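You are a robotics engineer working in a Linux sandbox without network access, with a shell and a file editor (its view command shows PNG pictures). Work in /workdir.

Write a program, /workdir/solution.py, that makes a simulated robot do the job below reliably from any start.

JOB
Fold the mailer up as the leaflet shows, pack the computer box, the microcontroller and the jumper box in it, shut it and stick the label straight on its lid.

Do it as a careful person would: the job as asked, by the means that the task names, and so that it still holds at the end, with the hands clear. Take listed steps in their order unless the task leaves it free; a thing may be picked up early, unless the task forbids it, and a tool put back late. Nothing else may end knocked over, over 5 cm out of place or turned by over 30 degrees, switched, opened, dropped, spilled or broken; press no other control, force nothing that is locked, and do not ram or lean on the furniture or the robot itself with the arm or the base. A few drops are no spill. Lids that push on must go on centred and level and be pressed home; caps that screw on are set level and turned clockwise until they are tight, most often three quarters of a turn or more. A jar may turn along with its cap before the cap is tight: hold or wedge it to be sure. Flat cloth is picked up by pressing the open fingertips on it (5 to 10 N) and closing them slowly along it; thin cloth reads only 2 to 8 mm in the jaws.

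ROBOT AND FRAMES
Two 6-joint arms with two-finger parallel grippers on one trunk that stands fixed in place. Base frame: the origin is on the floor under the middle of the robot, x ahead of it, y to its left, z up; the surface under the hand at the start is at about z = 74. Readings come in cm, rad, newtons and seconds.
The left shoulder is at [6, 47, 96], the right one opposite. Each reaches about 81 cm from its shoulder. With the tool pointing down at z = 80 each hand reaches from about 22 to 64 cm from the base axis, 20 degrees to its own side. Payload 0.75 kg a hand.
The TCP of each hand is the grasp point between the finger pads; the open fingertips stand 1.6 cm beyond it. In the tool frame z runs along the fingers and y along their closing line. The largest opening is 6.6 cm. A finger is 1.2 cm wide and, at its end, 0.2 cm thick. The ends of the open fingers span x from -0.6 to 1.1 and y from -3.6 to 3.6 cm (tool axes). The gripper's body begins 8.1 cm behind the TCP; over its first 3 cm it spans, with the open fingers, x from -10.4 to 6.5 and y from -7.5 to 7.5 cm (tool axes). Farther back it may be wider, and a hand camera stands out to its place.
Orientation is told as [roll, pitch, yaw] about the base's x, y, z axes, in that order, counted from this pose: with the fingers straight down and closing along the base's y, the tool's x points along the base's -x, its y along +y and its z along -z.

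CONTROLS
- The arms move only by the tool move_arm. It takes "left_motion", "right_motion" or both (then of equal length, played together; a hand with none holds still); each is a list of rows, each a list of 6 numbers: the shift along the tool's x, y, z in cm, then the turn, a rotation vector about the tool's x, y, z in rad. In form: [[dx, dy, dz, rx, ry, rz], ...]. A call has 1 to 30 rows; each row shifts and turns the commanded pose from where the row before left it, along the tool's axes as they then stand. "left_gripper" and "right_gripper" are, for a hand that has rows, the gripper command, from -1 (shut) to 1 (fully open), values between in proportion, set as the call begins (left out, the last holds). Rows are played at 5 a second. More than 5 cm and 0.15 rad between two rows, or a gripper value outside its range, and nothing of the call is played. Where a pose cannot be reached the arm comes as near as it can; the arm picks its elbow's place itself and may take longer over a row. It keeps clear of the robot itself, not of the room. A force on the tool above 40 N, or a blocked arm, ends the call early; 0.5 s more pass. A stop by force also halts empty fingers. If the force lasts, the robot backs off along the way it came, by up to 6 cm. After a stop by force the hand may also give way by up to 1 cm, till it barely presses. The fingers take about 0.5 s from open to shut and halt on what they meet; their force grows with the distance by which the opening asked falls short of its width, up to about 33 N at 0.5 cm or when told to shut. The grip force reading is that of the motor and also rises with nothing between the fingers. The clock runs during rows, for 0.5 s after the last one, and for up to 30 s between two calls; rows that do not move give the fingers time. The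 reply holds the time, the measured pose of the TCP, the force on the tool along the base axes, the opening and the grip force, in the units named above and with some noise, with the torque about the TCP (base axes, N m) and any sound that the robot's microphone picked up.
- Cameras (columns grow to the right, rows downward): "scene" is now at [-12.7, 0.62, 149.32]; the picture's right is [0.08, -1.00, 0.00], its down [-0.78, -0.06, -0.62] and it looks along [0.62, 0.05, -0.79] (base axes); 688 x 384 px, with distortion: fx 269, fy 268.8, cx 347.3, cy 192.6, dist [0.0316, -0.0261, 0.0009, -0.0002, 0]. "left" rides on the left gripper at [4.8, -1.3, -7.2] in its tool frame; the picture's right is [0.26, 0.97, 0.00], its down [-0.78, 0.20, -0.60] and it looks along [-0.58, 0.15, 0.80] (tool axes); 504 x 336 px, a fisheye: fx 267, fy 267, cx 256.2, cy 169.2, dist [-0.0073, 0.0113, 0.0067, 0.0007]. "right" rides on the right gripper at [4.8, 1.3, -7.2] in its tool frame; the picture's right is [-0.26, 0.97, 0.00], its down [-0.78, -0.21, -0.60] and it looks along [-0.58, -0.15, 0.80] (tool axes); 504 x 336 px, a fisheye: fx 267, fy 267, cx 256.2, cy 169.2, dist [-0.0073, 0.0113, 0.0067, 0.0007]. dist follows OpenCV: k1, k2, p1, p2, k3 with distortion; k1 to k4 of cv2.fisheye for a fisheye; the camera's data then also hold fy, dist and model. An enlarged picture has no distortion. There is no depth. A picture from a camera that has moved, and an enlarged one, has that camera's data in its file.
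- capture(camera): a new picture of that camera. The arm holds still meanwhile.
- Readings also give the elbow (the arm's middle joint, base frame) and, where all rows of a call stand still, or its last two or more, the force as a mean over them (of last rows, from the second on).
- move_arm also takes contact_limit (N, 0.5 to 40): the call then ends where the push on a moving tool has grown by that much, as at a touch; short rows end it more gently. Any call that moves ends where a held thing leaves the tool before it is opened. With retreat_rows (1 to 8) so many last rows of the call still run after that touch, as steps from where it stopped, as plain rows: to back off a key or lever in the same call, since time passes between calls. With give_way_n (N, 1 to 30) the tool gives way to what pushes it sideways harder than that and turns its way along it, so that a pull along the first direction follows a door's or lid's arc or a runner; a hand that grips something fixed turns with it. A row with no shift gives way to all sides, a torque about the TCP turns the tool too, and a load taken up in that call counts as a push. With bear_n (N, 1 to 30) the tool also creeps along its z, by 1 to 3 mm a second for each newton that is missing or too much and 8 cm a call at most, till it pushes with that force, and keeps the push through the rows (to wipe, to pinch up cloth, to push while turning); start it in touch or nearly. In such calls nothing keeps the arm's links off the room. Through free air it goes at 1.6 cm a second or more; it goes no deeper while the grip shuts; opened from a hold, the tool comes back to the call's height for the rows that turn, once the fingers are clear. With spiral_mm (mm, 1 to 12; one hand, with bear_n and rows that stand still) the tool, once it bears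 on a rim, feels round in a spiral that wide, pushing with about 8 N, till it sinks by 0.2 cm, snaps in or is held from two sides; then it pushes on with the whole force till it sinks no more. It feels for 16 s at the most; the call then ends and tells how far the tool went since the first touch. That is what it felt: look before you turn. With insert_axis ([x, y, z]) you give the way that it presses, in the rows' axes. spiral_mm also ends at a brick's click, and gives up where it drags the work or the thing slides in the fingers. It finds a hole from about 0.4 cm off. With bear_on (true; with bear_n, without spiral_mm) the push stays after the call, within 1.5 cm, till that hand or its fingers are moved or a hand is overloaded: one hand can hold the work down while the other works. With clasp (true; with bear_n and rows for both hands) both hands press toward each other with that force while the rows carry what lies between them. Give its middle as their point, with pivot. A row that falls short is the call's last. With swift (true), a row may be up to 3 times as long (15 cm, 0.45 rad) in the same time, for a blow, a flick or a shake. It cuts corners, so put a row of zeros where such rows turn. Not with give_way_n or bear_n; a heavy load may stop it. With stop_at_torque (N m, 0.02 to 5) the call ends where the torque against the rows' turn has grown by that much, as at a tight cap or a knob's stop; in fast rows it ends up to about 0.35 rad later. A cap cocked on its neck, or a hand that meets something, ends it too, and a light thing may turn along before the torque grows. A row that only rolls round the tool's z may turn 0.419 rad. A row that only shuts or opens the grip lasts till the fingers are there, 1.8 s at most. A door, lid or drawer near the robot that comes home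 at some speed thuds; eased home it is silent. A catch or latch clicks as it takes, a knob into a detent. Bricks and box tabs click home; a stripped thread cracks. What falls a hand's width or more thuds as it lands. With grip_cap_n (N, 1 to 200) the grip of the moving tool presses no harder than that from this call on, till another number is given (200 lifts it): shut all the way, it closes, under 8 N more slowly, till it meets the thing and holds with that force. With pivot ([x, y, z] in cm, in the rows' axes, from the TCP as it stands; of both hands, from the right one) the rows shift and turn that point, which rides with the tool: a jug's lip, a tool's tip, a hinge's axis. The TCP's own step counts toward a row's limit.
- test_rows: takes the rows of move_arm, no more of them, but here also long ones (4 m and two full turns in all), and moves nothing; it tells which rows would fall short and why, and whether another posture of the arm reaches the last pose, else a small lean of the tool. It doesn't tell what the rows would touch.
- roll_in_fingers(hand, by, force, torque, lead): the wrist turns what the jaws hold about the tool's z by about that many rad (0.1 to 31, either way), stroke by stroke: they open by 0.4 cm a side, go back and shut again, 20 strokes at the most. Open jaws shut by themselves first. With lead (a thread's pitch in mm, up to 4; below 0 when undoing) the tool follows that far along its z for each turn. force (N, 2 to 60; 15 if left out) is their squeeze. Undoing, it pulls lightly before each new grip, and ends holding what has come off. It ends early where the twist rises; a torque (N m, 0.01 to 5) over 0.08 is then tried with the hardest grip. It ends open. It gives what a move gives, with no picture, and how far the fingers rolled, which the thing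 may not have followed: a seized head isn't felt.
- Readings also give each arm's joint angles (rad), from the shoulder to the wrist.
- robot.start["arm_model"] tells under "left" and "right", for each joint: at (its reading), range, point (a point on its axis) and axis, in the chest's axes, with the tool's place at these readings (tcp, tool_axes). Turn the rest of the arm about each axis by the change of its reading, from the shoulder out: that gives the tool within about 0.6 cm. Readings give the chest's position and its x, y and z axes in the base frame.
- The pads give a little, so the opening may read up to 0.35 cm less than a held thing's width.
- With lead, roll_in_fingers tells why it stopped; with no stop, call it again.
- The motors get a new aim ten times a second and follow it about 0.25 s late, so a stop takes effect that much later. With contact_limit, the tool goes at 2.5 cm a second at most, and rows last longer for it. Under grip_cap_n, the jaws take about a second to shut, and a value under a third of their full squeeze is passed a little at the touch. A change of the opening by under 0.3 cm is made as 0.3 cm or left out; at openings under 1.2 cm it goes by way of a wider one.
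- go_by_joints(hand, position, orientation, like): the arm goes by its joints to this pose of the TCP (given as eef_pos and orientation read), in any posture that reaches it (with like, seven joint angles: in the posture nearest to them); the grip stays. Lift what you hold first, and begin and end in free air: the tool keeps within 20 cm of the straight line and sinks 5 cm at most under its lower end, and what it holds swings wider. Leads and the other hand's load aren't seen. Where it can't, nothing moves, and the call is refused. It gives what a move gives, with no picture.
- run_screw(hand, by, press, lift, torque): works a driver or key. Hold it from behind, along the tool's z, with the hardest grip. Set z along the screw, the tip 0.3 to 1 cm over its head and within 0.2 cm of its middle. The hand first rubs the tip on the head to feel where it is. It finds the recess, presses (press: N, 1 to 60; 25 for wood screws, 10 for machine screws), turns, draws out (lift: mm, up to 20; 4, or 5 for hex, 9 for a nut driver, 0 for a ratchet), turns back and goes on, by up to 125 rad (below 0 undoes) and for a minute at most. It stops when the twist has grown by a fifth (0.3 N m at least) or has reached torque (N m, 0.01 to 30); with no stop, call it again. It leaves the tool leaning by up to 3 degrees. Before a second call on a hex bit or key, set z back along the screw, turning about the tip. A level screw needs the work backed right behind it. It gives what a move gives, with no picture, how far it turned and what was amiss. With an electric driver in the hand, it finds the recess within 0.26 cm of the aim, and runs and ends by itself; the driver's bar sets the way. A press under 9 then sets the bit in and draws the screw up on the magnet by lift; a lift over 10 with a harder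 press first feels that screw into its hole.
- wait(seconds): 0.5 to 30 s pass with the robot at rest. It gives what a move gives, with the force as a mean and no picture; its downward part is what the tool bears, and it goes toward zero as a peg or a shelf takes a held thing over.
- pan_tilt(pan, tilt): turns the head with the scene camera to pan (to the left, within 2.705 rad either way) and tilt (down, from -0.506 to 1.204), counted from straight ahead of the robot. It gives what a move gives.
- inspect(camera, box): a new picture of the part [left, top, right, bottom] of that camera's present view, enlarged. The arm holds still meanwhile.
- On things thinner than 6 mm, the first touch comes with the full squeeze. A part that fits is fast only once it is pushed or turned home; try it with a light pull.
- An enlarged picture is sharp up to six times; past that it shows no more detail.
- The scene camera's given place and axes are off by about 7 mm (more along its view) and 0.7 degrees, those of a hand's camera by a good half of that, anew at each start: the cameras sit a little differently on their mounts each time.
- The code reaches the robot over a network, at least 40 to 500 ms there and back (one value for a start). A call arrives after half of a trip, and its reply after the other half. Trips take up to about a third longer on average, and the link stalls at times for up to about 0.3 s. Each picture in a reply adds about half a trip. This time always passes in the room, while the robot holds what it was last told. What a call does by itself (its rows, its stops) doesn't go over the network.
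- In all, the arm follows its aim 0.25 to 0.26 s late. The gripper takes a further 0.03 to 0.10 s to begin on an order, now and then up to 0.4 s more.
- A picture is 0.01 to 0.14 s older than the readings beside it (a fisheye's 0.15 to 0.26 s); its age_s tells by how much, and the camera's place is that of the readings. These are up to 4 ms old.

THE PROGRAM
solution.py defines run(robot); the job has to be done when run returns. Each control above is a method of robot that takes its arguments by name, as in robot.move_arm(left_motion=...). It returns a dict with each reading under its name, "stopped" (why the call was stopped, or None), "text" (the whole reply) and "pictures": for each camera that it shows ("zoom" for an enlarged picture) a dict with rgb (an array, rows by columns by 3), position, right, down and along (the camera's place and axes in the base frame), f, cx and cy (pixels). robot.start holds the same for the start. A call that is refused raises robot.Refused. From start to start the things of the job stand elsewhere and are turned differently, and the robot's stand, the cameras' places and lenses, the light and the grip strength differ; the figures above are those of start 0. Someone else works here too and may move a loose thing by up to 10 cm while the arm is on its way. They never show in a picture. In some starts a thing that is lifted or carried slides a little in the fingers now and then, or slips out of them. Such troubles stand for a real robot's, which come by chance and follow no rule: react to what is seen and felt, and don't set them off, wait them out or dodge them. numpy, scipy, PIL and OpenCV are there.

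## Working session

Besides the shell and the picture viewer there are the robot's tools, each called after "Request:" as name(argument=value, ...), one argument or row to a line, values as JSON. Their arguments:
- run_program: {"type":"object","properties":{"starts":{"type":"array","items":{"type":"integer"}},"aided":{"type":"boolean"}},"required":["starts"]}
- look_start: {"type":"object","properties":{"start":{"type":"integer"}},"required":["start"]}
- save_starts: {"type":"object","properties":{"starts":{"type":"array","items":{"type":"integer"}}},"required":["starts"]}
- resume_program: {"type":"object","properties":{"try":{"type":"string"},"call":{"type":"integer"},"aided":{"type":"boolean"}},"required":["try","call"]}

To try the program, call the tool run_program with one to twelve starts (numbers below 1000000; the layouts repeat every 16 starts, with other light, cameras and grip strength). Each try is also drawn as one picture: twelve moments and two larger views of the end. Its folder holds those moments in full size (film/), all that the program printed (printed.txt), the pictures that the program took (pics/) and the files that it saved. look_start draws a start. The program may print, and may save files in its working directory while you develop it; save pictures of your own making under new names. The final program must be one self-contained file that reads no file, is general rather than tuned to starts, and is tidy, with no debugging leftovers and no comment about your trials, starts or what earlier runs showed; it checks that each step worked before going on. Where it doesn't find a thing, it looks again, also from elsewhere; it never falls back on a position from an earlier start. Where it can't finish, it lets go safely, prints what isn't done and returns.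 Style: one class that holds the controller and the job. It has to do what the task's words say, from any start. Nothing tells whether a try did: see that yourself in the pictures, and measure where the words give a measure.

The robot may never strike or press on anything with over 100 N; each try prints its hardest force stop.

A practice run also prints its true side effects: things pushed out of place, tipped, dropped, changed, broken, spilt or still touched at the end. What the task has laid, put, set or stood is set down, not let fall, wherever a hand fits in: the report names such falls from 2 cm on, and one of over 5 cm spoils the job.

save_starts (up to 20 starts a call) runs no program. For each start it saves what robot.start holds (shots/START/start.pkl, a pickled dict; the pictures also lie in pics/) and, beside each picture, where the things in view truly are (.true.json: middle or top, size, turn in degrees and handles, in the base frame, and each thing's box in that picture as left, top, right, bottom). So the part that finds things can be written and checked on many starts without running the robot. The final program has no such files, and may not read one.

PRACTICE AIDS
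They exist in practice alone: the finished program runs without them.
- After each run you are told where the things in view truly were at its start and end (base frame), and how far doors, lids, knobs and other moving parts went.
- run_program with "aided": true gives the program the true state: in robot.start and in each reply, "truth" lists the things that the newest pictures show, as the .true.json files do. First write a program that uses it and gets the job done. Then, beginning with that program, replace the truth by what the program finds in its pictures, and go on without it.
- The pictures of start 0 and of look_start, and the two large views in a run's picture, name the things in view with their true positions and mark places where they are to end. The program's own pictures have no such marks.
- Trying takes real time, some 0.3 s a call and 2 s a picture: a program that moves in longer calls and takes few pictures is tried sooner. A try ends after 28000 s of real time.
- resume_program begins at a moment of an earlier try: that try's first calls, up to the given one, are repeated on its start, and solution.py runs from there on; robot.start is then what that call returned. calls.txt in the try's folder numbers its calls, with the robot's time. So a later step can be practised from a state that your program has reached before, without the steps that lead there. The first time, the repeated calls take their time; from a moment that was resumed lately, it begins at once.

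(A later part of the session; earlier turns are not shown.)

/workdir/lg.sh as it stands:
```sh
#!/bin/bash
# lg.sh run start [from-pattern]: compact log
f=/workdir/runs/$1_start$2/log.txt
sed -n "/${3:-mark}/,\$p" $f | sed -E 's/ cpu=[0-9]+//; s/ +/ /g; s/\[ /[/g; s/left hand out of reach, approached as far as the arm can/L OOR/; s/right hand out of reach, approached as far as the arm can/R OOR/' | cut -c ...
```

```bash
cd /workdir && cat src/j_job.py src/z_run.py; cat src/b_room.py
```

```text
    # ---- the job ----

    def persist(self, step, *arguments, tries=4):
        """Do a step, and after a setback clear the hands and do it again."""
        for attempt in range(tries):
            try:
                return step(*arguments)
            except (Setback, self.robot.Refused) as trouble:
                print(f'setback: {trouble}')
                if attempt == tries - 1:
                    raise
                self.clear_hands()

    def clear_hands(self):
        """Let go of whatever the hands pinch or press on and take them away."""
        for h in NAME:
            try:
                self.lean_on({h: 0 * UP})
                self.move({h: self.goal_way(h)}, rest=2, grip={h: min(6.6, self.width(h) + 1.2)}, grip_cap_n=200)
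                if self.tip(h)[2] < 15:
                    self.move({h: self.goal_way(h, 3 * UP - 4 * self.pose(h)[1][:, 2])})
            except (Setback, self.robot.Refused):
                self.resync(h)
            try:
                self.park(h)
            except (Setback, self.robot.Refused):
                self.jump(h)

    def survey(self):
        self.calibrate()
        for name in ITEMS + ['label']:
            self.find(name)
        self.find_strip()
        self.choose_work_place()

    def move_aside(self, name):
        if name not in self.things or self.parking_spot(name) is not None:
            self.find(name)
            spot = self.parking_spot(name)
            if spot is not None:
                self.carry(name, spot, height=2.8)
                self.find(name)

    def stand_wall(self, end):
        ear, wall = ('ear', end, LEFT), ('wall', end)
        for lifted in (end, -end):
            if not self.angles.get(('wall', lifted)) and self.angles.get(('ear', lifted, LEFT), 0) < 9:
                self.settle()
                self.table[lifted] = self.lift_ear(lifted)
        self.settle({ear: (0, 40)})
        if not self.angles.get(wall) and not self.raise_wall(end, self.table[end]):
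            self.angles[ear] = 0
            raise Setback('the fingers missed an ear')
        self.settle({wall: (0, 100), ear: (-30, 30)}, slack=9)
        if self.angles[wall] < 60:
            self.angles.update({wall: 0, ear: 0})
            raise Setback('an end wall did not stay up')

    def turn_ears_in(self, h):
        ears = [('ear', end, h) for end in (BACK, FRONT)]
        doubtful = {('wall', BACK): (60, 95), ears[0]: (-45, 100), ears[1]: (0, 0)}
        self.settle(doubtful)
        for _ in range(3):
            self.hold_floor(-h, brace=not self.is_locked(-h))
            if self.angles[ears[0]] < 28:
                self.draw_ear(h)
            for ear in ears:
                if self.angles[ear] < 77:
                    self.fold_ear(h, ear[1])
            self.unpin(-h, OVER_RIM)
            self.settle(doubtful, slack=1.5)
            if min(self.angles[ear] for ear in ears) >= 77:
                return
        raise Setback('the ears did not stay in')

    def stand_side(self, h):
        doubtful = {('outer', h): (0, 60), ('inner', h): (0, 60)}
        self.settle(doubtful, slack=1.5)
        if self.angles['outer', h] < 20:
            self.hold_floor(-h)
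            self.raise_side(h)
            self.unpin(-h, OVER_RIM)
            self.settle(doubtful, slack=9)
        if self.angles['outer', h] < 20:
            raise Setback('a side panel did not come up')

    def lock_side(self, h):
        self.settle(slack=3)
        self.hold_floor(-h)
        for top in (99, 103, 107):
            leaning = [end for end in (FRONT, BACK) if self.angles['wall', end] < 82]
            for end in leaning:
                self.right_wall(h, end, top)
            if leaning:
                self.park(h)
                self.locate({('wall', BACK): (60, 95)})
        self.roll_side(h)
        self.seat_side(h)
        self.park(h)
        self.unpin(-h, OVER_RIM)
        self.settle({('outer', h): (45, 90)}, slack=9)
        if self.angles['outer', h] < 75:
            self.angles.update({('top', h): 50, ('inner', h): 58})
            raise Setback('the tabs of a side did not stay in their slots')
        self.angles['outer', h] = 90

    def pack(self, name):
        self.settle(slack=1.5)
        if name in self.things or not self.is_packed(name):
            x, y, z, side = SLOTS[name]
            slot = vec(*self.to_world((x, y, z)), self.place[2])
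            for _ in range(3):
                if self.plan_carry(name, self.find(name), slot, side):
                    break
                self.drag_clear(name, slot, side)
            else:
                self.find(name)
            self.carry(name, slot, side, entry=4.5)
            self.settle(slack=9)
            if not self.is_packed(name):
                raise Setback(f'the {name} is not in the mailer')
        self.packed.add(name)

    def turn_wing_in(self, h):
        self.settle({('wing', h): (-30, 100)}, slack=1.5)
        self.hold_goods(-h)
        self.fold_wing(h)
        self.park(h)
        self.unpin(-h, (-0.5, 0, 7))
        self.settle({('wing', h): (0, 100)}, slack=9)
        if self.angles['wing', h] < 75:
            raise Setback('a wing did not stay in')

    def shut(self):
        self.settle(slack=1.5 if self.angles.get('lid', 0) < 30 else 9)
        self.hold_wall(RIGHT)
        self.locate()
        lid = self.angles.get('lid', 0)
        if self.angles.get('tuck', 0) < 20 or 15 < lid < 65:
            self.crease_tuck()
            self.locate({'lid': (0, 30)} if lid else None)
        self.shut_lid()
        self.settle({'lid': (0, 90)}, slack=9)
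        self.see_lid()
        if self.angles['lid'] < 85:
            raise Setback('the lid did not stay shut')

    def stick_label(self):
        self.settle(slack=2.5)
        self.find('label')
        self.peel_label()
        self.locate()
        self.lay_label()
        self.settle(slack=9)

    def steps(self):
        """The job's steps in order: what each achieves, the method and its arguments."""
        return [('finding the things', self.survey),
                *[(f'moving the {name} out of the way', self.move_aside, name) for name in ITEMS[::-1]],
                ('standing the back wall up', self.stand_wall, BACK), ('standing the front wall up', self.stand_wall, FRONT),
                *[(f'{what} on the {NAME[h]}', step, h) for h in NAME for what, step in (
                    ('folding the ears in', self.turn_ears_in), ('raising the side', self.stand_side), ('locking the side', self.lock_side))],
                *[(f'packing the {name}', self.pack, name) for name in ITEMS],
                *[(f'folding the {NAME[h]} wing', self.turn_wing_in, h) for h in NAME],
                ('shutting the lid', self.shut), ('sticking the label on', self.stick_label)]

    def run(self):
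        steps = self.steps()
        for index, (_, step, *arguments) in enumerate(steps):
            try:
                self.persist(step, *arguments)
            except (Setback, self.robot.Refused):
                self.clear_hands()
                print('Not done:', '; '.join(what for what, *_ in steps[index:]))
                return
        print('The job is done.' if self.label_is_on() else 'Not done: the label does not show straight on the lid.')


def run(robot):
    MailerJob(robot).run()

    # ---- keeping clear ----

    @staticmethod
    def hand_points(width, load=None):
        """Points that fill the hand and what it carries, in its own frame."""
        parts = [np.mgrid[tuple(slice(a, b, (int((b - a) / 2) + 2) * 1j) for a, b in zip(*part))].reshape(3, -1).T
                 for part in HAND_PARTS]
        for z in np.linspace(1.6, -7.7, 9):
            t = min(1, (1.6 - z) / 6.9)
            parts.append([(x, side * (width / 2 + y), z) for x in (-0.15 - 2.65 * t, 0.4, 0.9 + 1.9 * t)
                          for y in (0.45 * t, 0.25 + 2.75 * t) for side in (1, -1)])
        return np.concatenate(parts if load is None else parts + [load])

    def solids(self, h, mailer=True):
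        """What a hand has to keep clear of, as blocks: their middles, axes and half sizes."""
        def block(low, high, origin=0, axes=np.eye(3)):
            return origin + axes @ np.add(low, high) / 2, axes, np.subtract(high, low) / 2

        blocks = [block(*DECK), block((19, -99, 60), (99, 99, TABLE))]
        for name, (x, y, z, yaw) in self.things.items():
            size, pad = vec(*SIZES[name]), 0.7 * (name == 'label')
            blocks.append(block(size * [-0.5, -0.5, 0] - pad, size * [0.5, 0.5, 1] + pad, vec(x, y, z), about('z', yaw)))
        blocks += [block((28, -150, TABLE), (60, self.strip[0] - inset, TABLE + height)) for inset, height in MAT_LOAD]
        blocks.append(block((25, self.strip[1], TABLE), (53, 150, TABLE + 2)))
        if mailer:
            for panel, (_, _, _, corners) in PANELS.items():
                origin, *units = self.to_world(folded(panel, np.r_[[[0, 0, 0]], np.eye(3)], self.angles))
                blocks.append(block((*np.min(corners, 0), 0), (*np.max(corners, 0), CARD), origin, (units - origin).T))
            p, R, places, _ = self.forward(-h, self.goal[-h][0])
            reach = self.width(-h) / 2
            fingers = [((-2.8, -reach - 3, -7.7), (2.8, reach + 3, -3)), ((-1.6, -reach - 1.6, -3), (1.6, reach + 1.6, 1.6))]
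            blocks += [block(*part, p, R) for part in HAND_PARTS + fingers]
            blocks += [block([-3] * 3, [3] * 3, point) for point in np.linspace(places[2], places[4], 6)]
        return [np.array(column) for column in zip(*blocks)]

    def gaps(self, h, q, points, solids):
        """The distance of the hand and forearm from each block."""
        p, R, places, _ = self.forward(h, q)
        middles, axes, halves = solids
        world = np.r_[points @ R.T + p, np.linspace(places[2], places[4], 8)]
        out = np.abs((world - middles[:, None]) @ axes) - halves[:, None]
        distance = np.linalg.norm(np.maximum(out, 0), axis=2) + np.minimum(out.max(2), 0)
        distance[:, -8:] -= 3.5
        return distance.min(1)

    def clearance(self, h, ways, width=0, mailer=False, load=None):
        """How far the hand keeps from everything but the table at these waypoints; -inf if one is out of reach.

        Where the mailer and the other hand count too, the fingertips are left out."""
        postures = [self.posture(h, p, R) for p, R, _, _ in ways]
        if any(q is None or abs(q[4]) < 0.15 for q in postures) or np.abs(np.diff(postures, axis=0)).max() > 2:
            return -np.inf
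        solids, points = self.solids(h, mailer), self.hand_points(width, load)
        gaps = np.min([self.gaps(h, q, points[points[:, 2] < -1.5] if mailer else points, solids) for q in postures], axis=0)
        deck = [column[:1] for column in solids]
        gaps[0] = min(gaps[0], *(self.gaps(h, q - self.offset[h], points, deck)[0] for q in postures)) - 0.7
        return np.delete(gaps, 1).min()

    def choose(self, h, options, width=0, margin=2.0, mailer=False):
        """Of several lists of waypoints, the index of the first that is in reach and clear, else of the clearest."""
        scores = []
        for ways in options:
            scores.append(self.clearance(h, ways, width, mailer))
            if scores[-1] >= margin:
                break
        if max(scores) == -np.inf:
            raise Setback(f'the {NAME[h]} hand cannot reach {options[0][0][0].round(1)}')
        return int(np.argmax(scores))

    def route(self, h, target, points, loaded):
        """Joint angles to pass on a clear way to the target. With a load, or as the wrist bends through, the card gets more room."""
        solids, start = self.solids(h), self.goal[h][0]
        ends = [(self.forward(h, q)[0], self.gaps(h, q, points, solids)) for q in (start, target)]
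        wary = (loaded or start[4] * target[4] < 0) * np.isclose(solids[2][:, 2], CARD / 2)

        def spare(q):
            p = self.forward(h, q)[0]
            needed = np.min([gaps + 0.2 * wary * np.linalg.norm(p - end) for end, gaps in ends] + [2.7 + 2.3 * wary], axis=0)
            return (self.gaps(h, q, points, solids) - needed).min() + 0.3

        def slack(a, b):
            return min(map(spare, np.linspace(a, b, 3 + int(np.abs(b - a).max() / 0.07))))

        def detours(q):
            p, R, _, _ = self.forward(h, q)
            shifts = [vec(0, 0, 6), -7 * R[:, 2], vec(0, 7 * h, 7), vec(0, 0, 13), vec(0, 13 * h, 5), vec(-3, 14 * h, 14)]
            if wary.any():
                shifts += [vec(0, 21 * h, 5), vec(5, 10 * h, 3), vec(-7, 18 * h, 5)]
            found = [self.inverse(h, p + shift, R, q) for shift in shifts]
            return [(q, 9)] + [(a, slack(q, a)) for a in found if a is not None]

        best = slack(start, target), [target]
        if best[0] < 0:
            pairs = itertools.product(enumerate(detours(start)), enumerate(detours(target)))
            for (_, (a, leaving)), (_, (b, arriving)) in sorted(pairs, key=lambda pair: pair[0][0] + pair[1][0])[1:]:
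                if best[0] < min(leaving, arriving, 0):
                    stops = [q for q in (a, b) if q is not start and q is not target]
                    best = max(best, (min(leaving, arriving, slack(a, b)), stops + [target]), key=lambda found: found[0])
        return best[1]

    def get_free(self, h, next_stop):
        """Help a hand on whose rows ended early: past the wrist's straight position, or up from what it met."""
        q = self.joints(h)
        if not self.reading['stopped'] and abs(q[4]) < 0.3:
            self.jump(h, q + (next_stop - q) * 0.35 / max(0.35, abs(next_stop[4] - q[4])))
        else:
            higher = self.inverse(h, self.pose(h)[0] + 3 * UP, self.pose(h)[1], q)
            self.jump(h, q if higher is None else higher)

    def travel(self, h, way, grip=None, bend=1, load=None):
        """Take a hand through free air to a waypoint, round whatever stands between. Returns whether a load got there."""
        target = self.posture(h, *way[:2], bend)
        if target is None:
            raise Setback(f'the {NAME[h]} hand cannot reach {way[0].round(1)}')
        points, loaded = self.hand_points(max(self.width(h), grip or 0), load), load is not None
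        for _ in range(3):
            if self.swing({h: self.route(h, target, points, loaded)}, rest=1, pace=0.7 if loaded else 1,
                          grip=None if grip is None else {h: grip}, carrying=loaded):
                break
            if self.reading['stopped'] and loaded:
                return False
            self.get_free(h, self.route(h, target, points, loaded)[0])
        (p, R), (p2, R2, _, _) = self.pose(h), self.forward(h, target)
        miss = np.linalg.norm(p - p2) + 5 * np.linalg.norm(rotvec(R.T @ R2))
        if miss > 3 and not loaded:
            raise Setback(f'the {NAME[h]} hand did not get to {way[0].round(1)}')
        if 0.45 < miss <= 3:
            self.anchor(h)
            self.swing({h: [target]}, rest=1)
        return miss <= 3

    def park(self, h, out=30):
        """Take a hand out of the scene camera's view of the mailer."""
        p = vec(32, self.place[1] / 2 + out * h, TABLE + 19)
        off = self.pose(h)[0] - p
        if np.hypot(off[0], off[2]) > 3 or off[1] * h < -3:
            self.travel(h, (p, lean(-90 * h, 10, -90 * h)))

    def pin(self, h, options, width=0, force=15, height=CARD, entry=(0, 0, 3.5), margin=2.0):
        """Hold the mailer down with the fingertips; options are pairs of a point and tool axes."""
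        index = self.choose(h, [[self.way((*point, height + up), R) for up in (-2.5, 5)] for point, R in options], width, margin)
        point, R = options[index]
        spot = vec(*point, height + 0.5 * abs(R[2, 0]) + 0.25 * abs(R[2, 1]))
        for _ in range(3):
            self.travel(h, self.way(spot + entry, R), width)
            self.move({h: [self.way(spot + up * UP, R) for up in (entry[2] / 2, 1)]}, speed=9)
            self.move({h: self.way(spot, R, -4 * UP)}, speed=4, rest=1)
            touch = self.tip(h)[2]
            self.lean_on({h: -force * UP})
            if touch - self.tip(h)[2] > 0.3:
                self.lean_on({h: -force * UP})
            if not self.reading['stopped'] and self.tip(h)[2] - spot[2] < 1:
                return
            force *= 0.85
            self.unpin(h, entry)
        raise Setback('the mailer could not be held down')

    def unpin(self, h, away=(0, 0, 3.5)):
        """Take the weight off, lift the hand and go on till it has made this shift in the mailer's frame."""
        self.lean_on({h: 0 * UP})
        tip, R = self.tip(h), about('z', -self.place[2]) @ self.pose(h)[1]
        self.move({h: [self.way(tip + shift, R) for shift in (away[2] / 2 * UP, away)]}, speed=15)
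```

```bash
cd /workdir && ./lg.sh 089 88 "mark 12" 190 | head -90; echo ------; ./lg.sh 089 72 "mark 13" 190 | head -60
```

```text
------
```

```bash
cd /workdir && cat src/d_survey.py; sed -n 1,222p src/c_see.py
```

```text
    # ---- getting to know the scene ----

    def blank_view(self, place):
        corners = [(x, y, 0) for x in (-14, 31) for y in (-25, 25)]
        return self.scene_view(self.to_world(corners, place))

    def find_blank(self):
        """The flat blank's place and an enlarged picture of it."""
        for pan, tilt in ((0, 0.9), (0.25, 0.8), (-0.25, 1.0)):
            self.aim_head(pan, tilt)
            rough = self.search_blank(shifted(self.scene, self.scene_error))
            if rough is not None:
                view = self.blank_view(rough)
                place = self.fit_blank(view, rough)
                if place is not None:
                    return place, view
        raise Setback('the flat mailer was not found')

    def calibrate(self):
        """Look at the flat blank from several postures and work out where hands and cameras truly are."""
        views = [((0, 13, 14), 0, 0, 0), ((0, 18, 12), -95, 45, -90), ((2, 18, 12), -95, 45, 0), ((4, 14, 14), -90, 15, 90),
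                 ((2, 15, 13), -60, 25, 0), ((2, 15, 14), -15, 30, 0)]
        for _ in range(3):
            for h in NAME:
                self.jump(h)
            self.scene_error = np.zeros(6)
            self.place, scene = self.find_blank()
            middle, shots = vec(max(self.place[0], 32), np.clip(self.place[1], -8, 8), TABLE), []
            for point, azimuth, tilt, roll in views:
                axes = {h: lean(azimuth * h, tilt, roll * h) for h in NAME}
                targets = {h: self.posture(h, middle + vec(1, h, 1) * point - axes[h] @ TIP, axes[h]) for h in NAME}
                targets = {h: [q] for h, q in targets.items() if q is not None}
                self.swing(targets, rest=1)
                for h in targets:
                    picture = self.call('capture', camera=NAME[h])['pictures'][NAME[h]]
                    shots.append((h, self.joints(h) - self.offset[h], self.camera(picture)))
            if self.solve_calibration(scene, shots) > 0.7:
                return
        raise Setback('the hands could not be calibrated on the blank')

    def find_strip(self):
        """How far the free part of the table reaches: right to the mat and left to the card frames."""
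        cam, (x, y) = self.wide_view(), GRID.transpose(2, 0, 1)
        known = np.zeros(x.shape, np.uint8)
        for outline in [self.to_world(np.c_[OUTLINE, 0 * OUTLINE[:, 0]])] + [corners(*thing)[:4] for thing in self.things.items()]:
            cv2.fillPoly(known, [np.int32(2 * (outline[:, :2] - GRID[0, 0]))[:, ::-1]], 1)
        beside = (self.top_view(cam, self.tint(cam, 'card')[1], 0) > 0.9) & (cv2.dilate(known, np.ones((7, 7))) == 0)
        beside &= (x > 28) & (x < 53)
        green = self.top_view(cam, self.tint(cam, 'mat')[0], 0.6) > TINTS['mat'][1]
        brown = self.top_view(cam, self.tint(cam, 'card')[0], 1.5) > 0.3 * self.card_levels[0] + 0.7 * self.card_levels[1]
        right = y[0, ((green & beside).sum(0) > 6) & (y[0] < self.place[1] - 15)]
        left = y[0, ((brown & beside).sum(0) > 4) & (y[0] > self.place[1] + 15)]
        self.strip = right.max(initial=-69) + 0.5, left.min(initial=69) - 0.5

    def fit_thing(self, cam, name, pose, reaches=(1.2, 0.6, 0.3, 0.2)):
        """A thing's exact pose near a rough one, or None."""
        values, share = self.fit_shape(cam, name, lambda v: [corners(name, vec(v[0], v[1], pose[2], v[2]))],
                                       pose[[0, 1, 3]], vec(2, 2, 20), reaches, 0.25)
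        return vec(values[0], values[1], pose[2], values[2]) if share > 0.55 else None

    def search_thing(self, cam, name, height):
        """A thing's rough pose on the free part of the table, or None."""
        tint, lit = (self.top_view(cam, image, height + SIZES[name][2] * 0.7) for image in self.tint(cam, name))
        x, y = GRID.transpose(2, 0, 1)
        allowed = (x > 19) & (x < 74) & (y > self.strip[0] - 6) & (y < self.strip[1] + 12)
        if name == 'label':
            allowed &= (x < 60) & (y < self.place[1] - 10)
            vote = np.interp(tint, np.percentile(tint[allowed], [10, 99.5]), [-1, 1])
        else:
            vote = np.clip((tint - TINTS[name][1]) / 0.04, -1, 1) * lit
            vote[self.top_view(cam, self.tint(cam, 'mat')[0], 0.6) > 0.09 + 0.05 * (name == 'jumper box')] = -1
        yaws = range(-130, -49, 5) if name == 'label' else range(-90, 90, 9)
        score, place = self.search(np.where(allowed, vote, -1), corners(name, np.zeros(4))[:4, :2], yaws, 2)
        return vec(place[0], place[1], TABLE + height, place[2]) if score > (0.47 if name == 'label' else 0.3) else None

    def views(self):
        """Pictures of the table: from the head with the hands out of its way, then from each hand."""
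        for out in (37, 45):
            for h in NAME:
                self.park(h, out)
            yield self.wide_view()
        for h in NAME:
            self.travel(h, (vec(38, self.place[1] + 19 * h, TABLE + 27), lean(0, 25, 180)), 6.6)
            yield self.hand_view(h)
            self.park(h)

    def find(self, name):
        """Find one of the goods, or the label and with it its feeder."""
        for cam in self.views():
            pose = self.search_thing(cam, name, SIZES['feeder'][2] if name == 'label' else 0)
            if pose is not None:
                pose = self.fit_thing(cam if cam['fisheye'] else self.scene_view(corners(name, pose), 4), name, pose)
            if pose is not None:
                self.things[name] = pose
                if name == 'label':
                    self.things['feeder'] = vec(pose[0] - 6 * sind(pose[3]), pose[1] + 6 * cosd(pose[3]), TABLE, pose[3] + 90)
                return pose
        raise Setback(f'the {name} was not found')

    def overlap(self, cam, vote, place, angles, slack=0):
        """How well the mailer's shape covers what looks like card when shifted by up to `slack` cells, and that shift."""
        mask = np.zeros(vote.shape, np.float32)
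        for slab in slabs(angles):
            hull = cv2.convexHull(np.int32(4 * project(cam, self.to_world(slab, place)) - 6))
            cv2.fillConvexPoly(mask, hull, 1, shift=4)
        shape = 1.5 * mask - 0.5 * cv2.dilate(mask, np.ones((7, 7)))
        score = cv2.matchTemplate(cv2.copyMakeBorder(vote, *[slack] * 4, cv2.BORDER_CONSTANT), shape, cv2.TM_CCORR)
        return score.max(), 4 * (vec(*np.unravel_index(score.argmax(), score.shape)[::-1]) - slack)

    def fit_mailer(self, cam, doubtful):
        """The part-folded mailer's place and crease angles in a picture, and the share of its outline that agrees."""
        (brown, lit), (grey, card) = self.tint(cam, 'card'), self.card_levels
        vote = np.float32(np.clip(4 * (brown - grey) / (card - grey) - 2, -1, 1) * lit)
        vote, place, angles = cv2.resize(vote, None, fx=0.25, fy=0.25, interpolation=cv2.INTER_AREA), self.place, dict(self.angles)
        for turns in (range(-24, 25, 4), range(-3, 4, 2)):
            tries = [(*self.overlap(cam, vote, place + (0, 0, turn), angles, 24), turn) for turn in turns]
            _, shift, turn = max(tries, key=lambda found: found[0])
            origin, *ends = project(cam, self.to_world((0, 0, 3), place) + np.eye(3)[[2, 0, 1]] * [1, 1, 0])
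            place = place + (*np.linalg.solve((ends - origin).T, shift), turn)
            for panel, (low, high) in doubtful.items():
                angles[panel] = max(np.linspace(low, high, 1 + int((high - low) / 5)), key=lambda angle: self.overlap(
                    cam, vote, place, {**angles, panel: angle})[0] - 0.05 * abs(angle - self.angles.get(panel, 0)))
        upright = [panel for panel in (('wall', BACK), ('wall', FRONT)) if angles.get(panel, 0) > 50]
        fluted = [panel for panel in FLUTED if ('wall', FRONT) in upright and panel in {('wall', FRONT), *doubtful}]
        tall = upright[:1]
        if self.is_locked(LEFT) and self.is_locked(RIGHT):
            tall = ['lid'] if angles.get('lid', 0) < 30 else []
        loose = [panel for panel in dict.fromkeys([*doubtful, *tall]) if panel not in fluted]

        def shape(v):
            return [self.to_world(slab, v[:3]) for slab in slabs({**angles, **dict(zip(loose, v[3:]))})]

        if ('wall', FRONT) in upright:
            angles['wall', FRONT] = max(angles['wall', FRONT], 75)
        values, share = self.fit_shape(cam, 'card', shape, [*place, *(angles.get(panel, 0) for panel in loose)],
                                       vec(2, 2, 8, *[3] * len(loose)), (1.2, 0.6, 0.3), 0.6)
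        angles.update({panel: value for panel, value in zip(loose, values[3:]) if abs(value - angles.get(panel, 0)) < 20})
        for panel in fluted:
            tries = range(50, 101) if panel[0] == 'wall' else range(-40, 115, 2)
            score, angle = max((self.fluting(cam, values[:3], {**angles, panel: a}, panel), a) for a in tries)
            angles[panel] = angle if score > 0.05 else self.angles.get(panel, 0)
        return values[:3], angles, share

    def fluting(self, cam, place, angles, panel):
        """How plainly the dashes of cut corrugated card show where a panel's upper edge would lie."""
        edge = np.array(FLUTED[panel])
        line = np.concatenate([np.linspace(a, b, int(10 * np.linalg.norm(b - a))) for a, b in zip(edge, edge[1:])])
        points = self.to_world(folded(panel, np.c_[line, np.full(len(line), CARD / 2)], angles), place)
        light = np.array([sample(cam['maps']['light'], project(cam, points + (shift, 0, 0))) for shift in (-0.08, 0, 0.08)])
        return np.minimum(np.abs(light[:, 4:] - light[:, :-4]) / (light[:, 4:] + light[:, :-4] + 60), 0.12).mean(1).max()

    def is_locked(self, h):
        return self.angles.get(('top', h), 0) > 75

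    def locate(self, doubtful=None):
        """See where the mailer is now. Creases named with a range of angles are looked for all over that range."""
        for margin, enough in ((3, 0.55), (11, 1), (4, 0.5), (16, 1), (4, 0.42)):
            view = self.scene_view(self.to_world(np.concatenate(slabs(self.angles))), margin)
            place, angles, share = self.fit_mailer(view, doubtful or {})
            moved = np.linalg.norm(place[:2] - self.place[:2])
            if share > 0.4 or margin > 10:
                self.place = place
            if share > enough and moved < 4:
                self.angles = angles
                return
        raise Setback('the mailer was lost from sight')

    # ---- pictures ----

    @staticmethod
    def camera(picture):
        return dict(rgb=picture['rgb'], maps={}, position=vec(*picture['position']), fisheye=picture.get('model') == 'fisheye',
                    axes=np.c_[picture['right'], picture['down'], picture['along']], dist=list(picture.get('dist', [0] * 5)),
                    focus=vec(picture['f'], picture.get('fy', picture['f'])), centre=vec(picture['cx'], picture['cy']))

    def corrected(self, h, q, cam, offset, mount):
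        """A hand's camera, moved from where it is read to where the joint offsets and its mount truly put it."""
        (p, R, _, _), (p2, R2, _, _) = self.forward(h, q), self.forward(h, q + offset)
        cam = shifted(cam, np.r_[R @ mount[:3], R @ mount[3:]])
        return shifted(cam, np.r_[p2 - p, rotvec(R2 @ R.T)], p)

    def hand_view(self, h):
        cam = self.camera(self.call('capture', camera=NAME[h])['pictures'][NAME[h]])
        return self.corrected(h, self.joints(h) - self.offset[h], cam, self.offset[h], self.mount[h])

    def aim_head(self, pan, tilt):
        self.call('pan_tilt', pan=pan, tilt=tilt)
        self.scene = self.camera(self.call('capture', camera='scene')['pictures']['scene'])

    def wide_view(self):
        return shifted(self.camera(self.call('capture', camera='scene')['pictures']['scene']), self.scene_error)

    def scene_view(self, points, margin=0):
        """An enlarged scene picture that holds all these points, with a margin round them."""
        points = np.concatenate([points + vec(x, y, 0) * margin for x in (-1, 1) for y in (-1, 1)])
        pixels, size = project(self.scene, points), vec(*self.scene['rgb'].shape[1::-1])
        half = size / 2 * np.clip((np.ptp(pixels, axis=0) / size).max(), 1 / 6, 1)
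        middle = np.clip((pixels.min(0) + pixels.max(0)) / 2, half, size - half)
        box = [int(v) for v in np.r_[middle - half, middle + half]]
        return shifted(self.camera(self.call('inspect', camera='scene', box=box)['pictures']['zoom']), self.scene_error)

    @staticmethod
    def tint(cam, kind):
        """How much of a thing's colour each pixel has, and which pixels are too bright to show a hand."""
        maps = cam['maps']
        if not maps:
            maps['rgb'] = cv2.GaussianBlur(cam['rgb'].astype(np.float32), (0, 0), 0.8)
            maps['light'] = maps['rgb'].sum(2)
            maps['lit'] = (maps['light'] > 0.3 * np.percentile(maps['light'], 75)).astype(np.float32)
        if kind == 'label':
            return cv2.morphologyEx(maps['rgb'].min(2), cv2.MORPH_CLOSE, np.ones((5, 5))) / 400, np.ones_like(maps['lit'])
        if kind not in maps:
            maps[kind] = maps['rgb'] @ np.float32(TINTS[kind][0]) / (maps['light'] + 30)
        return maps[kind], maps['lit']

    def edges(self, cam, kind, pixels, across, reach):
        """Where a colour ends on lines across an expected edge: the pixels, which were found and which were in plain view."""
        tint, lit = self.tint(cam, kind)
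        steps = np.arange(-round(reach) - 3, round(reach) + 3.1, 0.5)
        line = pixels[:, None] + across[:, None] * steps[:, None]
        value, lit = sample(tint, line), sample(lit, line) > 0.5
        drop = (value[:, :-8] + value[:, 2:-6] - value[:, 6:-2] - value[:, 8:]) / 2 * lit[:, 8:] * lit[:, :-8]
        best, inside = drop.argmax(1), ((pixels > 4) & (pixels < vec(*tint.shape[::-1]) - 4)).all(1)
        found = inside & (drop.max(1) > 0.04) & (best > 0) & (best < drop.shape[1] - 1)
        return pixels + across * steps[best + 4][:, None], found, inside & lit.all(1)

    @staticmethod
    def silhouette(cam, parts, step):
        """Points on the outline that convex parts have together, as weights on their corners; and the outline's direction."""
        points = np.concatenate(parts)
        seen = (points - cam['position']) @ cam['axes']
        flat, pick, rows, hulls, first = seen[:, :2] / seen[:, 2:], np.eye(len(points)), [], [], 0
        for part in parts:
            hull = first + cv2.convexHull(np.float32(1000 * flat[first:first + len(part)]), returnPoints=False).ravel()
            hulls.append((flat[hull], flat[np.roll(hull, -1)] - flat[hull]))
            first += len(part)
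            for a, b in zip(hull, np.roll(hull, -1)):
                count = int(np.linalg.norm(points[a] - points[b]) / step)
                rows += [((1 - t) * pick[a] + t * pick[b], pick[b] - pick[a]) for t in (np.arange(count) + 0.5) / max(count, 1)]
        weights, along = map(np.array, zip(*rows))
        at, out = (weights @ seen)[:, :2] / (weights @ seen)[:, 2:], (along @ flat)[:, ::-1] * [1, -1]
        probe = at + out / (np.linalg.norm(out, axis=1)[:, None] + 1e-9) * 0.4 / seen[:, 2].mean()
        free = np.ones(len(at), bool)
        for start, side in hulls:
            free &= (((probe[:, None] - start) * side[:, ::-1] * [-1, 1]).sum(2) < 0).any(1)
        return weights[free], along[free]

    def fit_shape(self, cam, kind, shape, start, spread, reaches, step=0.4):
        """Fit the values of which `shape` makes convex parts to where a colour ends; also tells the share of outline that agrees."""
        values = start = np.array(start, float)
        for reach in reaches:
            parts = shape(values)
            weights, along = self.silhouette(cam, parts, step)
            points = np.concatenate(parts)
            scale = cam['focus'][0] / np.linalg.norm(points.mean(0) - cam['position'])
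            pixels = project(cam, weights @ points)
            across = (project(cam, (weights + 0.01 * along) @ points) - pixels)[:, ::-1] * [1, -1]
            across /= np.linalg.norm(across, axis=1)[:, None] + 1e-9
            target, found, visible = self.edges(cam, kind, pixels, across, max(2, reach * scale))
            if found.sum() < 12:
                return values, 0
            trust = 1 / (1 + np.maximum(0, (weights @ points)[found, 2] - points[:, 2].min() - RIM) / 4)

            def misses(v):
                off = ((project(cam, weights[found] @ np.concatenate(shape(v))) - target[found]) * across[found]).sum(1)
                return np.r_[trust * off * 10 / scale, (v - start) / spread]

            fit = least_squares(misses, values, loss='cauchy', f_scale=max(1, 3 * reach), x_scale=spread, max_nfev=6)
            values = fit.x
        return values, (np.abs(fit.fun[:len(trust)]) < 1.8).sum() / max((visible | found).sum(), 0.4 * len(found))

    @staticmethod
    def top_view(cam, image, height):
        """A picture as from straight above, true for what lies at this height over the table."""
        pixels = project(cam, np.c_[GRID.reshape(-1, 2), np.full(GRID[..., 0].size, TABLE + height)])
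        inside = ((pixels > 0) & (pixels < image.shape[::-1])).all(1)
        return np.float32(sample(image, pixels) * inside).reshape(GRID.shape[:2])

    @staticmethod
    def search(vote, outline, yaws, rim):
        """Where in a top view of votes from -1 to 1 a shape lies best: its score and its place (x, y, yaw)."""
        half, best = int(2 * np.linalg.norm(outline, axis=1).max()) + rim, (0, None)
        vote = cv2.copyMakeBorder(np.float32(vote), half, half, half, half, cv2.BORDER_CONSTANT)
        for yaw in yaws:
            points = (outline @ about('z', yaw)[:2, :2].T * 2 + half)[:, ::-1].round().astype(np.int32)
            inside = cv2.fillPoly(np.zeros((2 * half + 1,) * 2, np.float32), [points], 1)
            shape = 2 * inside - cv2.dilate(inside, np.ones((2 * rim + 1,) * 2))
            score = cv2.matchTemplate(vote, shape, cv2.TM_CCORR) / np.abs(shape).sum()
            if score.max() > best[0]:
                best = score.max(), vec(*GRID[np.unravel_index(score.argmax(), score.shape)], yaw)
        return best

    @staticmethod
    def outline_samples(step=0.6):
        """Points along the flat blank's outline and the outward normals there."""
        points, normals = [], []
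        for a, b in zip(OUTLINE, OUTLINE[1:]):
            length, along = np.linalg.norm(b - a), unit(b - a + 1e-9)
            for d in np.linspace(0.4, length - 0.4, max(0, int((length - 0.4) / step))):
                points.append((*(a + along * d), CARD))
                normals.append((-along[1], along[0], 0))
        return np.array(points), np.array(normals)

    def match_outline(self, cam, place, reach):
        """Find where the card ends beside each point of the blank's outline: (points, pixels, pixel normals)."""
        points, normals = self.outline_samples()
        normals = normals @ about('z', place[2]).T
        points[((cam['position'] - self.to_world(points, place)) * normals).sum(1) > 0, 2] = 0
        world = self.to_world(points, place)
        pixels = project(cam, world)
        across = (project(cam, world + 0.1 * np.cross(normals, [0, 0, 1])) - pixels)[:, ::-1] * [-1, 1]
        across /= np.linalg.norm(across, axis=1)[:, None] + 1e-9
        across *= np.sign(((project(cam, world + 0.1 * normals) - pixels) * across).sum(1))[:, None]
        pixels, found, _ = self.edges(cam, 'card', pixels, across, reach)
        return points[found], pixels[found], across[found]

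    def outline_misses(self, cam, place, matches):
        points, pixels, across = matches
        return ((project(cam, self.to_world(points, place)) - pixels) * across).sum(1)

    def search_blank(self, cam):
        """The flat blank's rough place, from its shape in a top view of the table."""
        brown, lit = (self.top_view(cam, image, 0) for image in self.tint(cam, 'card'))
        light, (x, y) = self.top_view(cam, cam['maps']['light'], 0), GRID.transpose(2, 0, 1)
        lit *= light > 0.5 * np.percentile(light[(np.abs(y) < 55) & (x > 0)], 70)
        grey, card = np.percentile(brown[(lit > 0) & (np.abs(y) < 30) & (x > 0) & (x < 60)], [20, 80])
        score, place = self.search(np.clip(2 * (brown - grey) / (card - grey) - 1, -1, 1) * lit, OUTLINE, range(-45, 46, 3), 4)
        self.card_levels = grey, card
        return place if score > 0.4 else None

    def fit_blank(self, cam, place):
        """The flat blank's exact place near a rough one, or None."""
        for reach in (14, 7, 3, 3):
            matches = self.match_outline(cam, place, reach)
            if len(matches[0]) < 40:
                return None
            fit = least_squares(lambda p: self.outline_misses(cam, p, matches), place, loss='cauchy', f_scale=reach / 3)
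            place = fit.x
        return place if (np.abs(fit.fun) < 2).sum() > 70 else None

    def fit_camera(self, cam):
        """Outline matches in a picture from a camera whose pose is known only to some degrees."""
        brown, lit = self.tint(cam, 'card')
        turns = np.radians(np.mgrid[-9:10:3, -9:10:3, -9:10:3].reshape(3, -1).T)
        points, normals = self.outline_samples(1.5)
        inner, outer = (self.to_world(points + side * normals) for side in (-0.9, 0.9))

        def contrast(turn):
            moved = shifted(cam, np.r_[0, 0, 0, turn])
            a, b = project(moved, inner), project(moved, outer)
            return (np.clip(sample(brown, a) - sample(brown, b), -0.1, 0.1) * sample(lit, a) * sample(lit, b)).sum()

        tries = []
        for turn in sorted(turns, key=contrast)[-3:]:
            change = np.r_[0, 0, 0, turn]
            for reach in (20, 10, 5, 3):
                matches = self.match_outline(shifted(cam, change), self.place, reach)
                fit = least_squares(lambda c: np.r_[self.outline_misses(shifted(cam, c), self.place, matches), c[:3] / 2, c[3:] * 7],
                                    change, loss='cauchy', f_scale=max(0.7, reach / 5), x_scale=[1, 1, 1, .03, .03, .03], max_nfev=8)
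                change = fit.x
            tries.append(tuple(part[np.abs(fit.fun[:-6]) < 2] for part in matches))
        return max(tries, key=lambda matches: len(matches[0]))

    def solve_calibration(self, scene, shots):
        """Fit joint offsets, camera mounts and the blank's place to all pictures. Returns the share of points that fit."""
        spread = np.r_[[0.04] * 6, [0.3] * 3, [0.006] * 3]
        spread = np.r_[spread, spread, [0.5] * 3, [0.008] * 3, 3, 3, 5]
        start = np.r_[np.zeros(30), self.place]

        def cameras(z):
            arm = {LEFT: z[:12], RIGHT: z[12:24]}
            return [shifted(scene, z[24:30])] + [self.corrected(h, q, cam, arm[h][:6], arm[h][6:]) for h, q, cam in shots]

        def misses(z):
            parts = [self.outline_misses(cam, z[30:], found) for cam, found in zip(cameras(z), matches)]
            return np.concatenate(parts + [2 * (z - start) / spread])

        matches = [self.match_outline(scene, self.place, 4)] + [self.fit_camera(cam) for _, _, cam in shots]
        z = least_squares(misses, start, loss='soft_l1', f_scale=3, x_scale=spread, max_nfev=12).x
        matches = [self.match_outline(cam, z[30:], 5) for cam in cameras(z)]
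        fit = least_squares(misses, z, loss='soft_l1', x_scale=spread, max_nfev=8)
        z = fit.x
        for h, part in ((LEFT, z[:12]), (RIGHT, z[12:24])):
            self.goal[h] = self.goal[h][0] + part[:6] - self.offset[h], self.goal[h][1]
            self.offset[h], self.mount[h] = part[:6], part[6:]
        self.scene_error, self.place = z[24:30], z[30:]
        return min((np.abs(self.outline_misses(cam, self.place, found)) < 2.5).sum() / max(len(found[0]), 70)
                   for cam, found in zip(cameras(z), matches))
```

```bash
cd /workdir && cat lg.sh; ls runs/089_start88 | head -30; ls runs/089_start88/pics | tail -12; grep -n "== mark" runs/089_start88/log.txt; tail -60 runs/089_start88/log.txt | cut -c1-200
```

```text
#!/bin/bash
# lg.sh run start [from-pattern]: compact log
f=/workdir/runs/$1_start$2/log.txt
sed -n "/${3:-mark}/,\$p" $f | sed -E 's/ cpu=[0-9]+//; s/ +/ /g; s/\[ /[/g; s/left hand out of reach, approached as far as the arm can/L OOR/; s/right hand out of reach, approached as far as the arm can/R OOR/' | cut -c1-${4:-200}
calls.txt
film
film.png
log.txt
pics
printed.txt
seen.pkl
solution.py
state_0.pkl
state_130.pkl
state_159.pkl
state_194.pkl
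state_214.pkl
state_266.pkl
state_301.pkl
state_321.pkl
state_373.pkl
state_40.pkl
state_423.pkl
state_56.pkl
state_71.pkl
458_zoom.json
458_zoom.png
459_zoom.json
459_zoom.png
461_scene.json
461_scene.png
462_zoom.json
462_zoom.png
464_left.json
464_left.png
465_zoom.json
465_zoom.png
1:== mark 0 survey () cpu=0 t=0.0
8:== mark 40 move_aside ('jumper box',) cpu=5 t=45.9
9:== mark 40 move_aside ('microcontroller',) cpu=5 t=45.9
14:== mark 56 move_aside ('computer box',) cpu=7 t=81.8
19:== mark 71 stand_wall (1,) cpu=8 t=105.3
29:== mark 130 stand_wall (-1,) cpu=9 t=246.2
35:== mark 159 turn_ears_in (1,) cpu=12 t=327.4
43:== mark 194 stand_side (1,) cpu=13 t=420.1
47:== mark 214 lock_side (1,) cpu=14 t=464.3
59:== mark 266 turn_ears_in (-1,) cpu=18 t=566.0
67:== mark 301 stand_side (-1,) cpu=21 t=664.9
71:== mark 321 lock_side (-1,) cpu=23 t=710.2
80:== mark 373 pack ('computer box',) cpu=26 t=810.5
110:== mark 423 end t=900.5
  [231] locate [33.1 -1.8 -4.2] err [-0.2  0.3  0.8] share 0.78 walB:88/86 earBR:0/-8 earFR:0/-10
   NOTE 251 roll_side:1292<lock_side:1717 ['heard: click, click']
  [231-254] roll_side 1        M [33.3, -2.3] -5.0  {'Lwall top': 80, 'Louter': 90, 'Lback ear': 90, 'Linner': 99, 'Lfront ear': 90}
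   w[257] seat_side:1308 l tip -1.0 8.2 8.5 d -0.0 -0.0 0.0 F -1 5 1 w0.0 | 90 80 99 | M 0.1 -0.3 -0.2
   w[259] seat_side:1309 l tip -1.1 8.1 6.8 d -0.1 -0.1 0.0 F -2 2 23 w0.0 | 90 84 95 | M 0.1 -0.3 -0.2
   w[261] seat_side:1310 l tip -1.0 8.0 9.0 d -0.0 -0.2 -0.0 F 1 0 -3 w0.0 | 90 85 95 | M 0.1 -0.3 -0.2
  [255-261] seat_side 1 
  [266] locate [33.2 -1.8 -4.8] err [-0.1  0.5  0.2] share 0.80 
== mark 266 turn_ears_in (-1,) cpu=18 t=566.0
  [267] locate [33.2 -2.  -4.6] err [-0.1  0.3  0.4] share 0.80 
  [267-273] tow_mailer 
  [275] locate [33.2  0.6 -5.7] err [-0.2  0.3  0.3] share 0.83 
  [279-283] draw_ear -1        M [33.4, 0.3] -6.0  {'Rback ear': 53, 'Lwall top': 85, 'Linner': 95, 'back': 90}
  [284-289] fold_ear -1 1        M [33.5, 0.3] -6.0  {'Rback ear': 90}
  [290-295] fold_ear -1 -1        M [33.5, 0.3] -6.0  {'Rfront ear': 94, 'front': 91}
  [301] locate [33.3  0.6 -5.5] err [-0.2  0.3  0.5] share 0.85 
== mark 301 stand_side (-1,) cpu=21 t=664.9
  [302] locate [33.3  0.6 -5.5] err [-0.2  0.3  0.5] share 0.86 innR:2/0
  [306-315] raise_side -1        M [33.8, 0.5] -5.0  {'Rinner': 11, 'Rwall top': 9}
  [321] locate [33.6  0.8 -4. ] err [-0.2  0.3  1. ] share 0.86 innR:12/11
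== mark 321 lock_side (-1,) cpu=23 t=710.2
  [322] locate [33.6  0.8 -4. ] err [-0.2  0.3  1. ] share 0.85 
   NOTE 358 roll_side:1292<lock_side:1717 ['heard: click, click']
  [326-361] roll_side -1        M [33.8, 0.7] -5.0  {'Rinner': 98, 'Rwall top': 81, 'Router': 90, 'Rfront ear': 90}
   w[364] seat_side:1308 r tip -1.2 -8.3 8.4 d -0.2 -0.1 -0.1 F -2 -5 1 w0.0 | 90 81 98 | M 0.1 0.2 -0.4
   w[366] seat_side:1309 r tip -1.2 -8.3 6.8 d -0.2 -0.1 -0.0 F -3 -3 22 w0.0 | 90 81 98 | M 0.1 0.2 -0.4
   w[368] seat_side:1310 r tip -1.3 -8.1 8.9 d -0.3 0.1 -0.1 F -1 1 -3 w0.0 | 90 82 98 | M 0.1 0.2 -0.4
  [362-368] seat_side -1 
  [373] locate [33.7  1.1 -3.9] err [-0.1  0.4  1.1] share 0.90 
== mark 373 pack ('computer box',) cpu=26 t=810.5
  [374] locate [33.6  1.  -3.8] err [-0.2  0.3  1.2] share 0.83 
  [374-380] tow_mailer 
  [382] locate [33.4 -0.9 -5.5] err [-0.2  0.2  0.5] share 0.84 topR:90/82
  [386] computer box scene [53.  17.9 14.5] err [  0.9   2.2 -89.5]
     BAD thing [52.1, 15.7, 74.8] -76.0 0
  [388] computer box hand None err None
     BAD thing [52.1, 15.7, 74.8] -76.0 0
setback: the computer box is no longer where it was
     at carry:1367 < _f:1932 < pack:1738 < persist:1627
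      setback M [33.6, -1.1] -6.0  {}
  [396] locate [33.4 -0.9 -5.6] err [-0.2  0.2  0.4] share 0.84 
  [397] packed computer box False (array([17. , 18.3,  0.8]), -70, 0)
  [400] computer box scene [53.  17.9 14.5] err [  0.9   2.2 -89.5]
     BAD thing [52.1, 15.7, 74.8] -76.0 0
  [402] computer box hand None err None
     BAD thing [52.1, 15.7, 74.8] -76.0 0
setback: the computer box is no longer where it was
     at carry:1367 < _f:1932 < pack:1738 < persist:1627
      setback M [33.6, -1.1] -6.0  {}
  [410] locate [33.4 -0.9 -5.6] err [-0.2  0.2  0.4] share 0.86 
  [411] packed computer box False (array([17. , 18.4,  0.8]), -70, 0)
  [414] computer box scene [53.  17.9 14.5] err [  0.9   2.2 -89.5]
     BAD thing [52.1, 15.7, 74.8] -76.0 0
  [416] computer box hand None err None
     BAD thing [52.1, 15.7, 74.8] -76.0 0
setback: the computer box is no longer where it was
     at carry:1367 < _f:1932 < pack:1738 < persist:1627
      setback M [33.6, -1.1] -6.0  {}
Not done: packing the computer box; packing the microcontroller; packing the jumper box; folding the left wing; folding the right wing; shutting the lid; sticking the label on
== mark 423 end t=900.5
```

```bash
cd /workdir && cat pp.py | head -40; ls runs/089_start88/pics | grep png | tail -22 | tr '\n' ' '; echo; sed -n '/mark .* pack (.micro/,$p' runs/089_start72/log.txt | cut -c1-200 | head -50; head -20 runs/089_start88/log.txt | cut -c1-200
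```

```text
from seen import *
def shots(run):
    calls=[l.split() for l in open(f'runs/{run}/calls.txt')]
    pics=[p for p in sorted(glob.glob(f'runs/{run}/pics/*.png')) if '/000_' not in p]
    sh=[int(c[0]) for c in calls if c[3] in('capture','inspect')]
    return dict(zip(sh[-len(pics):],pics))
if __name__=='__main__':
    ims=[]; cols=3; crop=(100,590)
    for x in sys.argv[1:]:
        if x.startswith('c'): cols=int(x[1:]); continue
        if x=='full': crop=(0,999); continue
        if 'start' in x: run=x; m=shots(run); continue
        lo,_,hi=x.partition('-')
        for n in ([n for n in m if int(lo)<=n<=int(hi)] if hi else [min(m,key=lambda n:abs(n-int(lo)))]):
            im=cv2.imread(m[n]); im=im[:,crop[0]:crop[1]].copy() if im.shape[1]>600 else im
            cv2.putText(im,f'{run} {n}',(3,14),0,0.5,(0,255,0),1); ims.append(im)
    montage(ims,cols)
411_zoom.png 413_zoom.png 415_zoom.png 420_zoom.png 421_zoom.png 429_zoom.png 433_scene.png 434_zoom.png 436_left.png 437_zoom.png 444_zoom.png 445_zoom.png 447_scene.png 448_zoom.png 450_left.png 451_zoom.png 458_zoom.png 459_zoom.png 461_scene.png 462_zoom.png 464_left.png 465_zoom.png 
== mark 420 pack ('microcontroller',) cpu=35 t=799.5
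  [421] locate [33.8  0.7 -4.3] err [-0.2  0.1  0.7] share 0.80 winL:0/7
  [424] microcontroller scene None err None
     BAD thing [18.4, -28.0, 74.8] 86.0 0
  [427] microcontroller scene None err None
     BAD thing [18.4, -28.0, 74.8] 86.0 0
  [429] microcontroller hand None err None
     BAD thing [18.4, -28.0, 74.8] 86.0 0
  [432] microcontroller hand None err None
     BAD thing [18.4, -28.0, 74.8] 86.0 0
setback: the microcontroller was not found
     at find:903 < pack:1733 < persist:1627
      setback M [34.0, 0.6] -5.0  {}
  [439] locate [33.8  0.7 -4.3] err [-0.2  0.1  0.7] share 0.81 winL:0/7
  [443] microcontroller scene None err None
     BAD thing [18.4, -28.0, 74.8] 86.0 0
  [447] microcontroller scene None err None
     BAD thing [18.4, -28.0, 74.8] 86.0 0
  [449] microcontroller hand None err None
     BAD thing [18.4, -28.0, 74.8] 86.0 0
  [452] microcontroller hand None err None
     BAD thing [18.4, -28.0, 74.8] 86.0 0
setback: the microcontroller was not found
     at find:903 < pack:1733 < persist:1627
      setback M [34.0, 0.6] -5.0  {}
  [459] locate [33.8  0.7 -4.3] err [-0.2  0.1  0.7] share 0.80 winL:0/7
  [463] microcontroller scene None err None
     BAD thing [18.4, -28.0, 74.8] 86.0 0
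  [467] microcontroller scene None err None
     BAD thing [18.4, -28.0, 74.8] 86.0 0
  [469] microcontroller hand None err None
     BAD thing [18.4, -28.0, 74.8] 86.0 0
  [472] microcontroller hand None err None
     BAD thing [18.4, -28.0, 74.8] 86.0 0
setback: the microcontroller was not found
     at find:903 < pack:1733 < persist:1627 < persist:1924
      setback M [34.0, 0.6] -5.0  {}
Not done: packing the microcontroller; packing the jumper box; folding the left wing; folding the right wing; shutting the lid; sticking the label on
== mark 478 end t=897.0
== mark 0 survey () cpu=0 t=0.0
  [29] calibration 0.95 [32.6 -8.2  8.6] ([32.7, -8.4], 8.0)
  [33] computer box scene [ 47.6  14.1 -76.2] err [-0.3  0.4  0.8]
  [35] microcontroller scene [ 25.2 -29.1 -88.8] err [0.  0.2 0.2]
  [37] jumper box scene [61.1 22.9 86.2] err [-0.4  0.5  0.2]
  [39] label scene [ 41.2 -27.1 -84.5] err [0.1 0.2 0.5]
  strip [-35.5  24. ] work [33.4 -1.3 -6. ]
== mark 40 move_aside ('jumper box',) cpu=5 t=45.9
== mark 40 move_aside ('microcontroller',) cpu=5 t=45.9
  [42] microcontroller scene [ 25.2 -29.1 -88.8] err [0.  0.2 0.2]
  [44] microcontroller hand [ 25.3 -29.1 -88.8] err [0.1 0.2 0.2]
  [42-53] carry microcontroller [ 26.2 -31.1  74.  264. ] 
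  [56] microcontroller scene [ 25.9 -31.1 -96. ] err [-0.   0.2  1. ]
== mark 56 move_aside ('computer box',) cpu=7 t=81.8
  [58] computer box scene [ 47.6  14.1 -76.2] err [-0.3  0.4  0.8]
  [60] computer box hand [ 47.5  14.1 -76.2] err [-0.4  0.4  0.8]
  [58-68] carry computer box [ 51.6  16.1  74.  -76.2] 
  [71] computer box scene [ 51.8  16.1 -75.8] err [-0.3  0.4  0.2]
== mark 71 stand_wall (1,) cpu=8 t=105.3
  [72] locate [32.6 -8.2  8.6] err [-0.1  0.2  0.6] share 0.76 
```

```bash
cd /workdir && python3 pp.py c2 full 089_start88 385 386 388 089_start72 424 && echo ok
```

```text
ok
```

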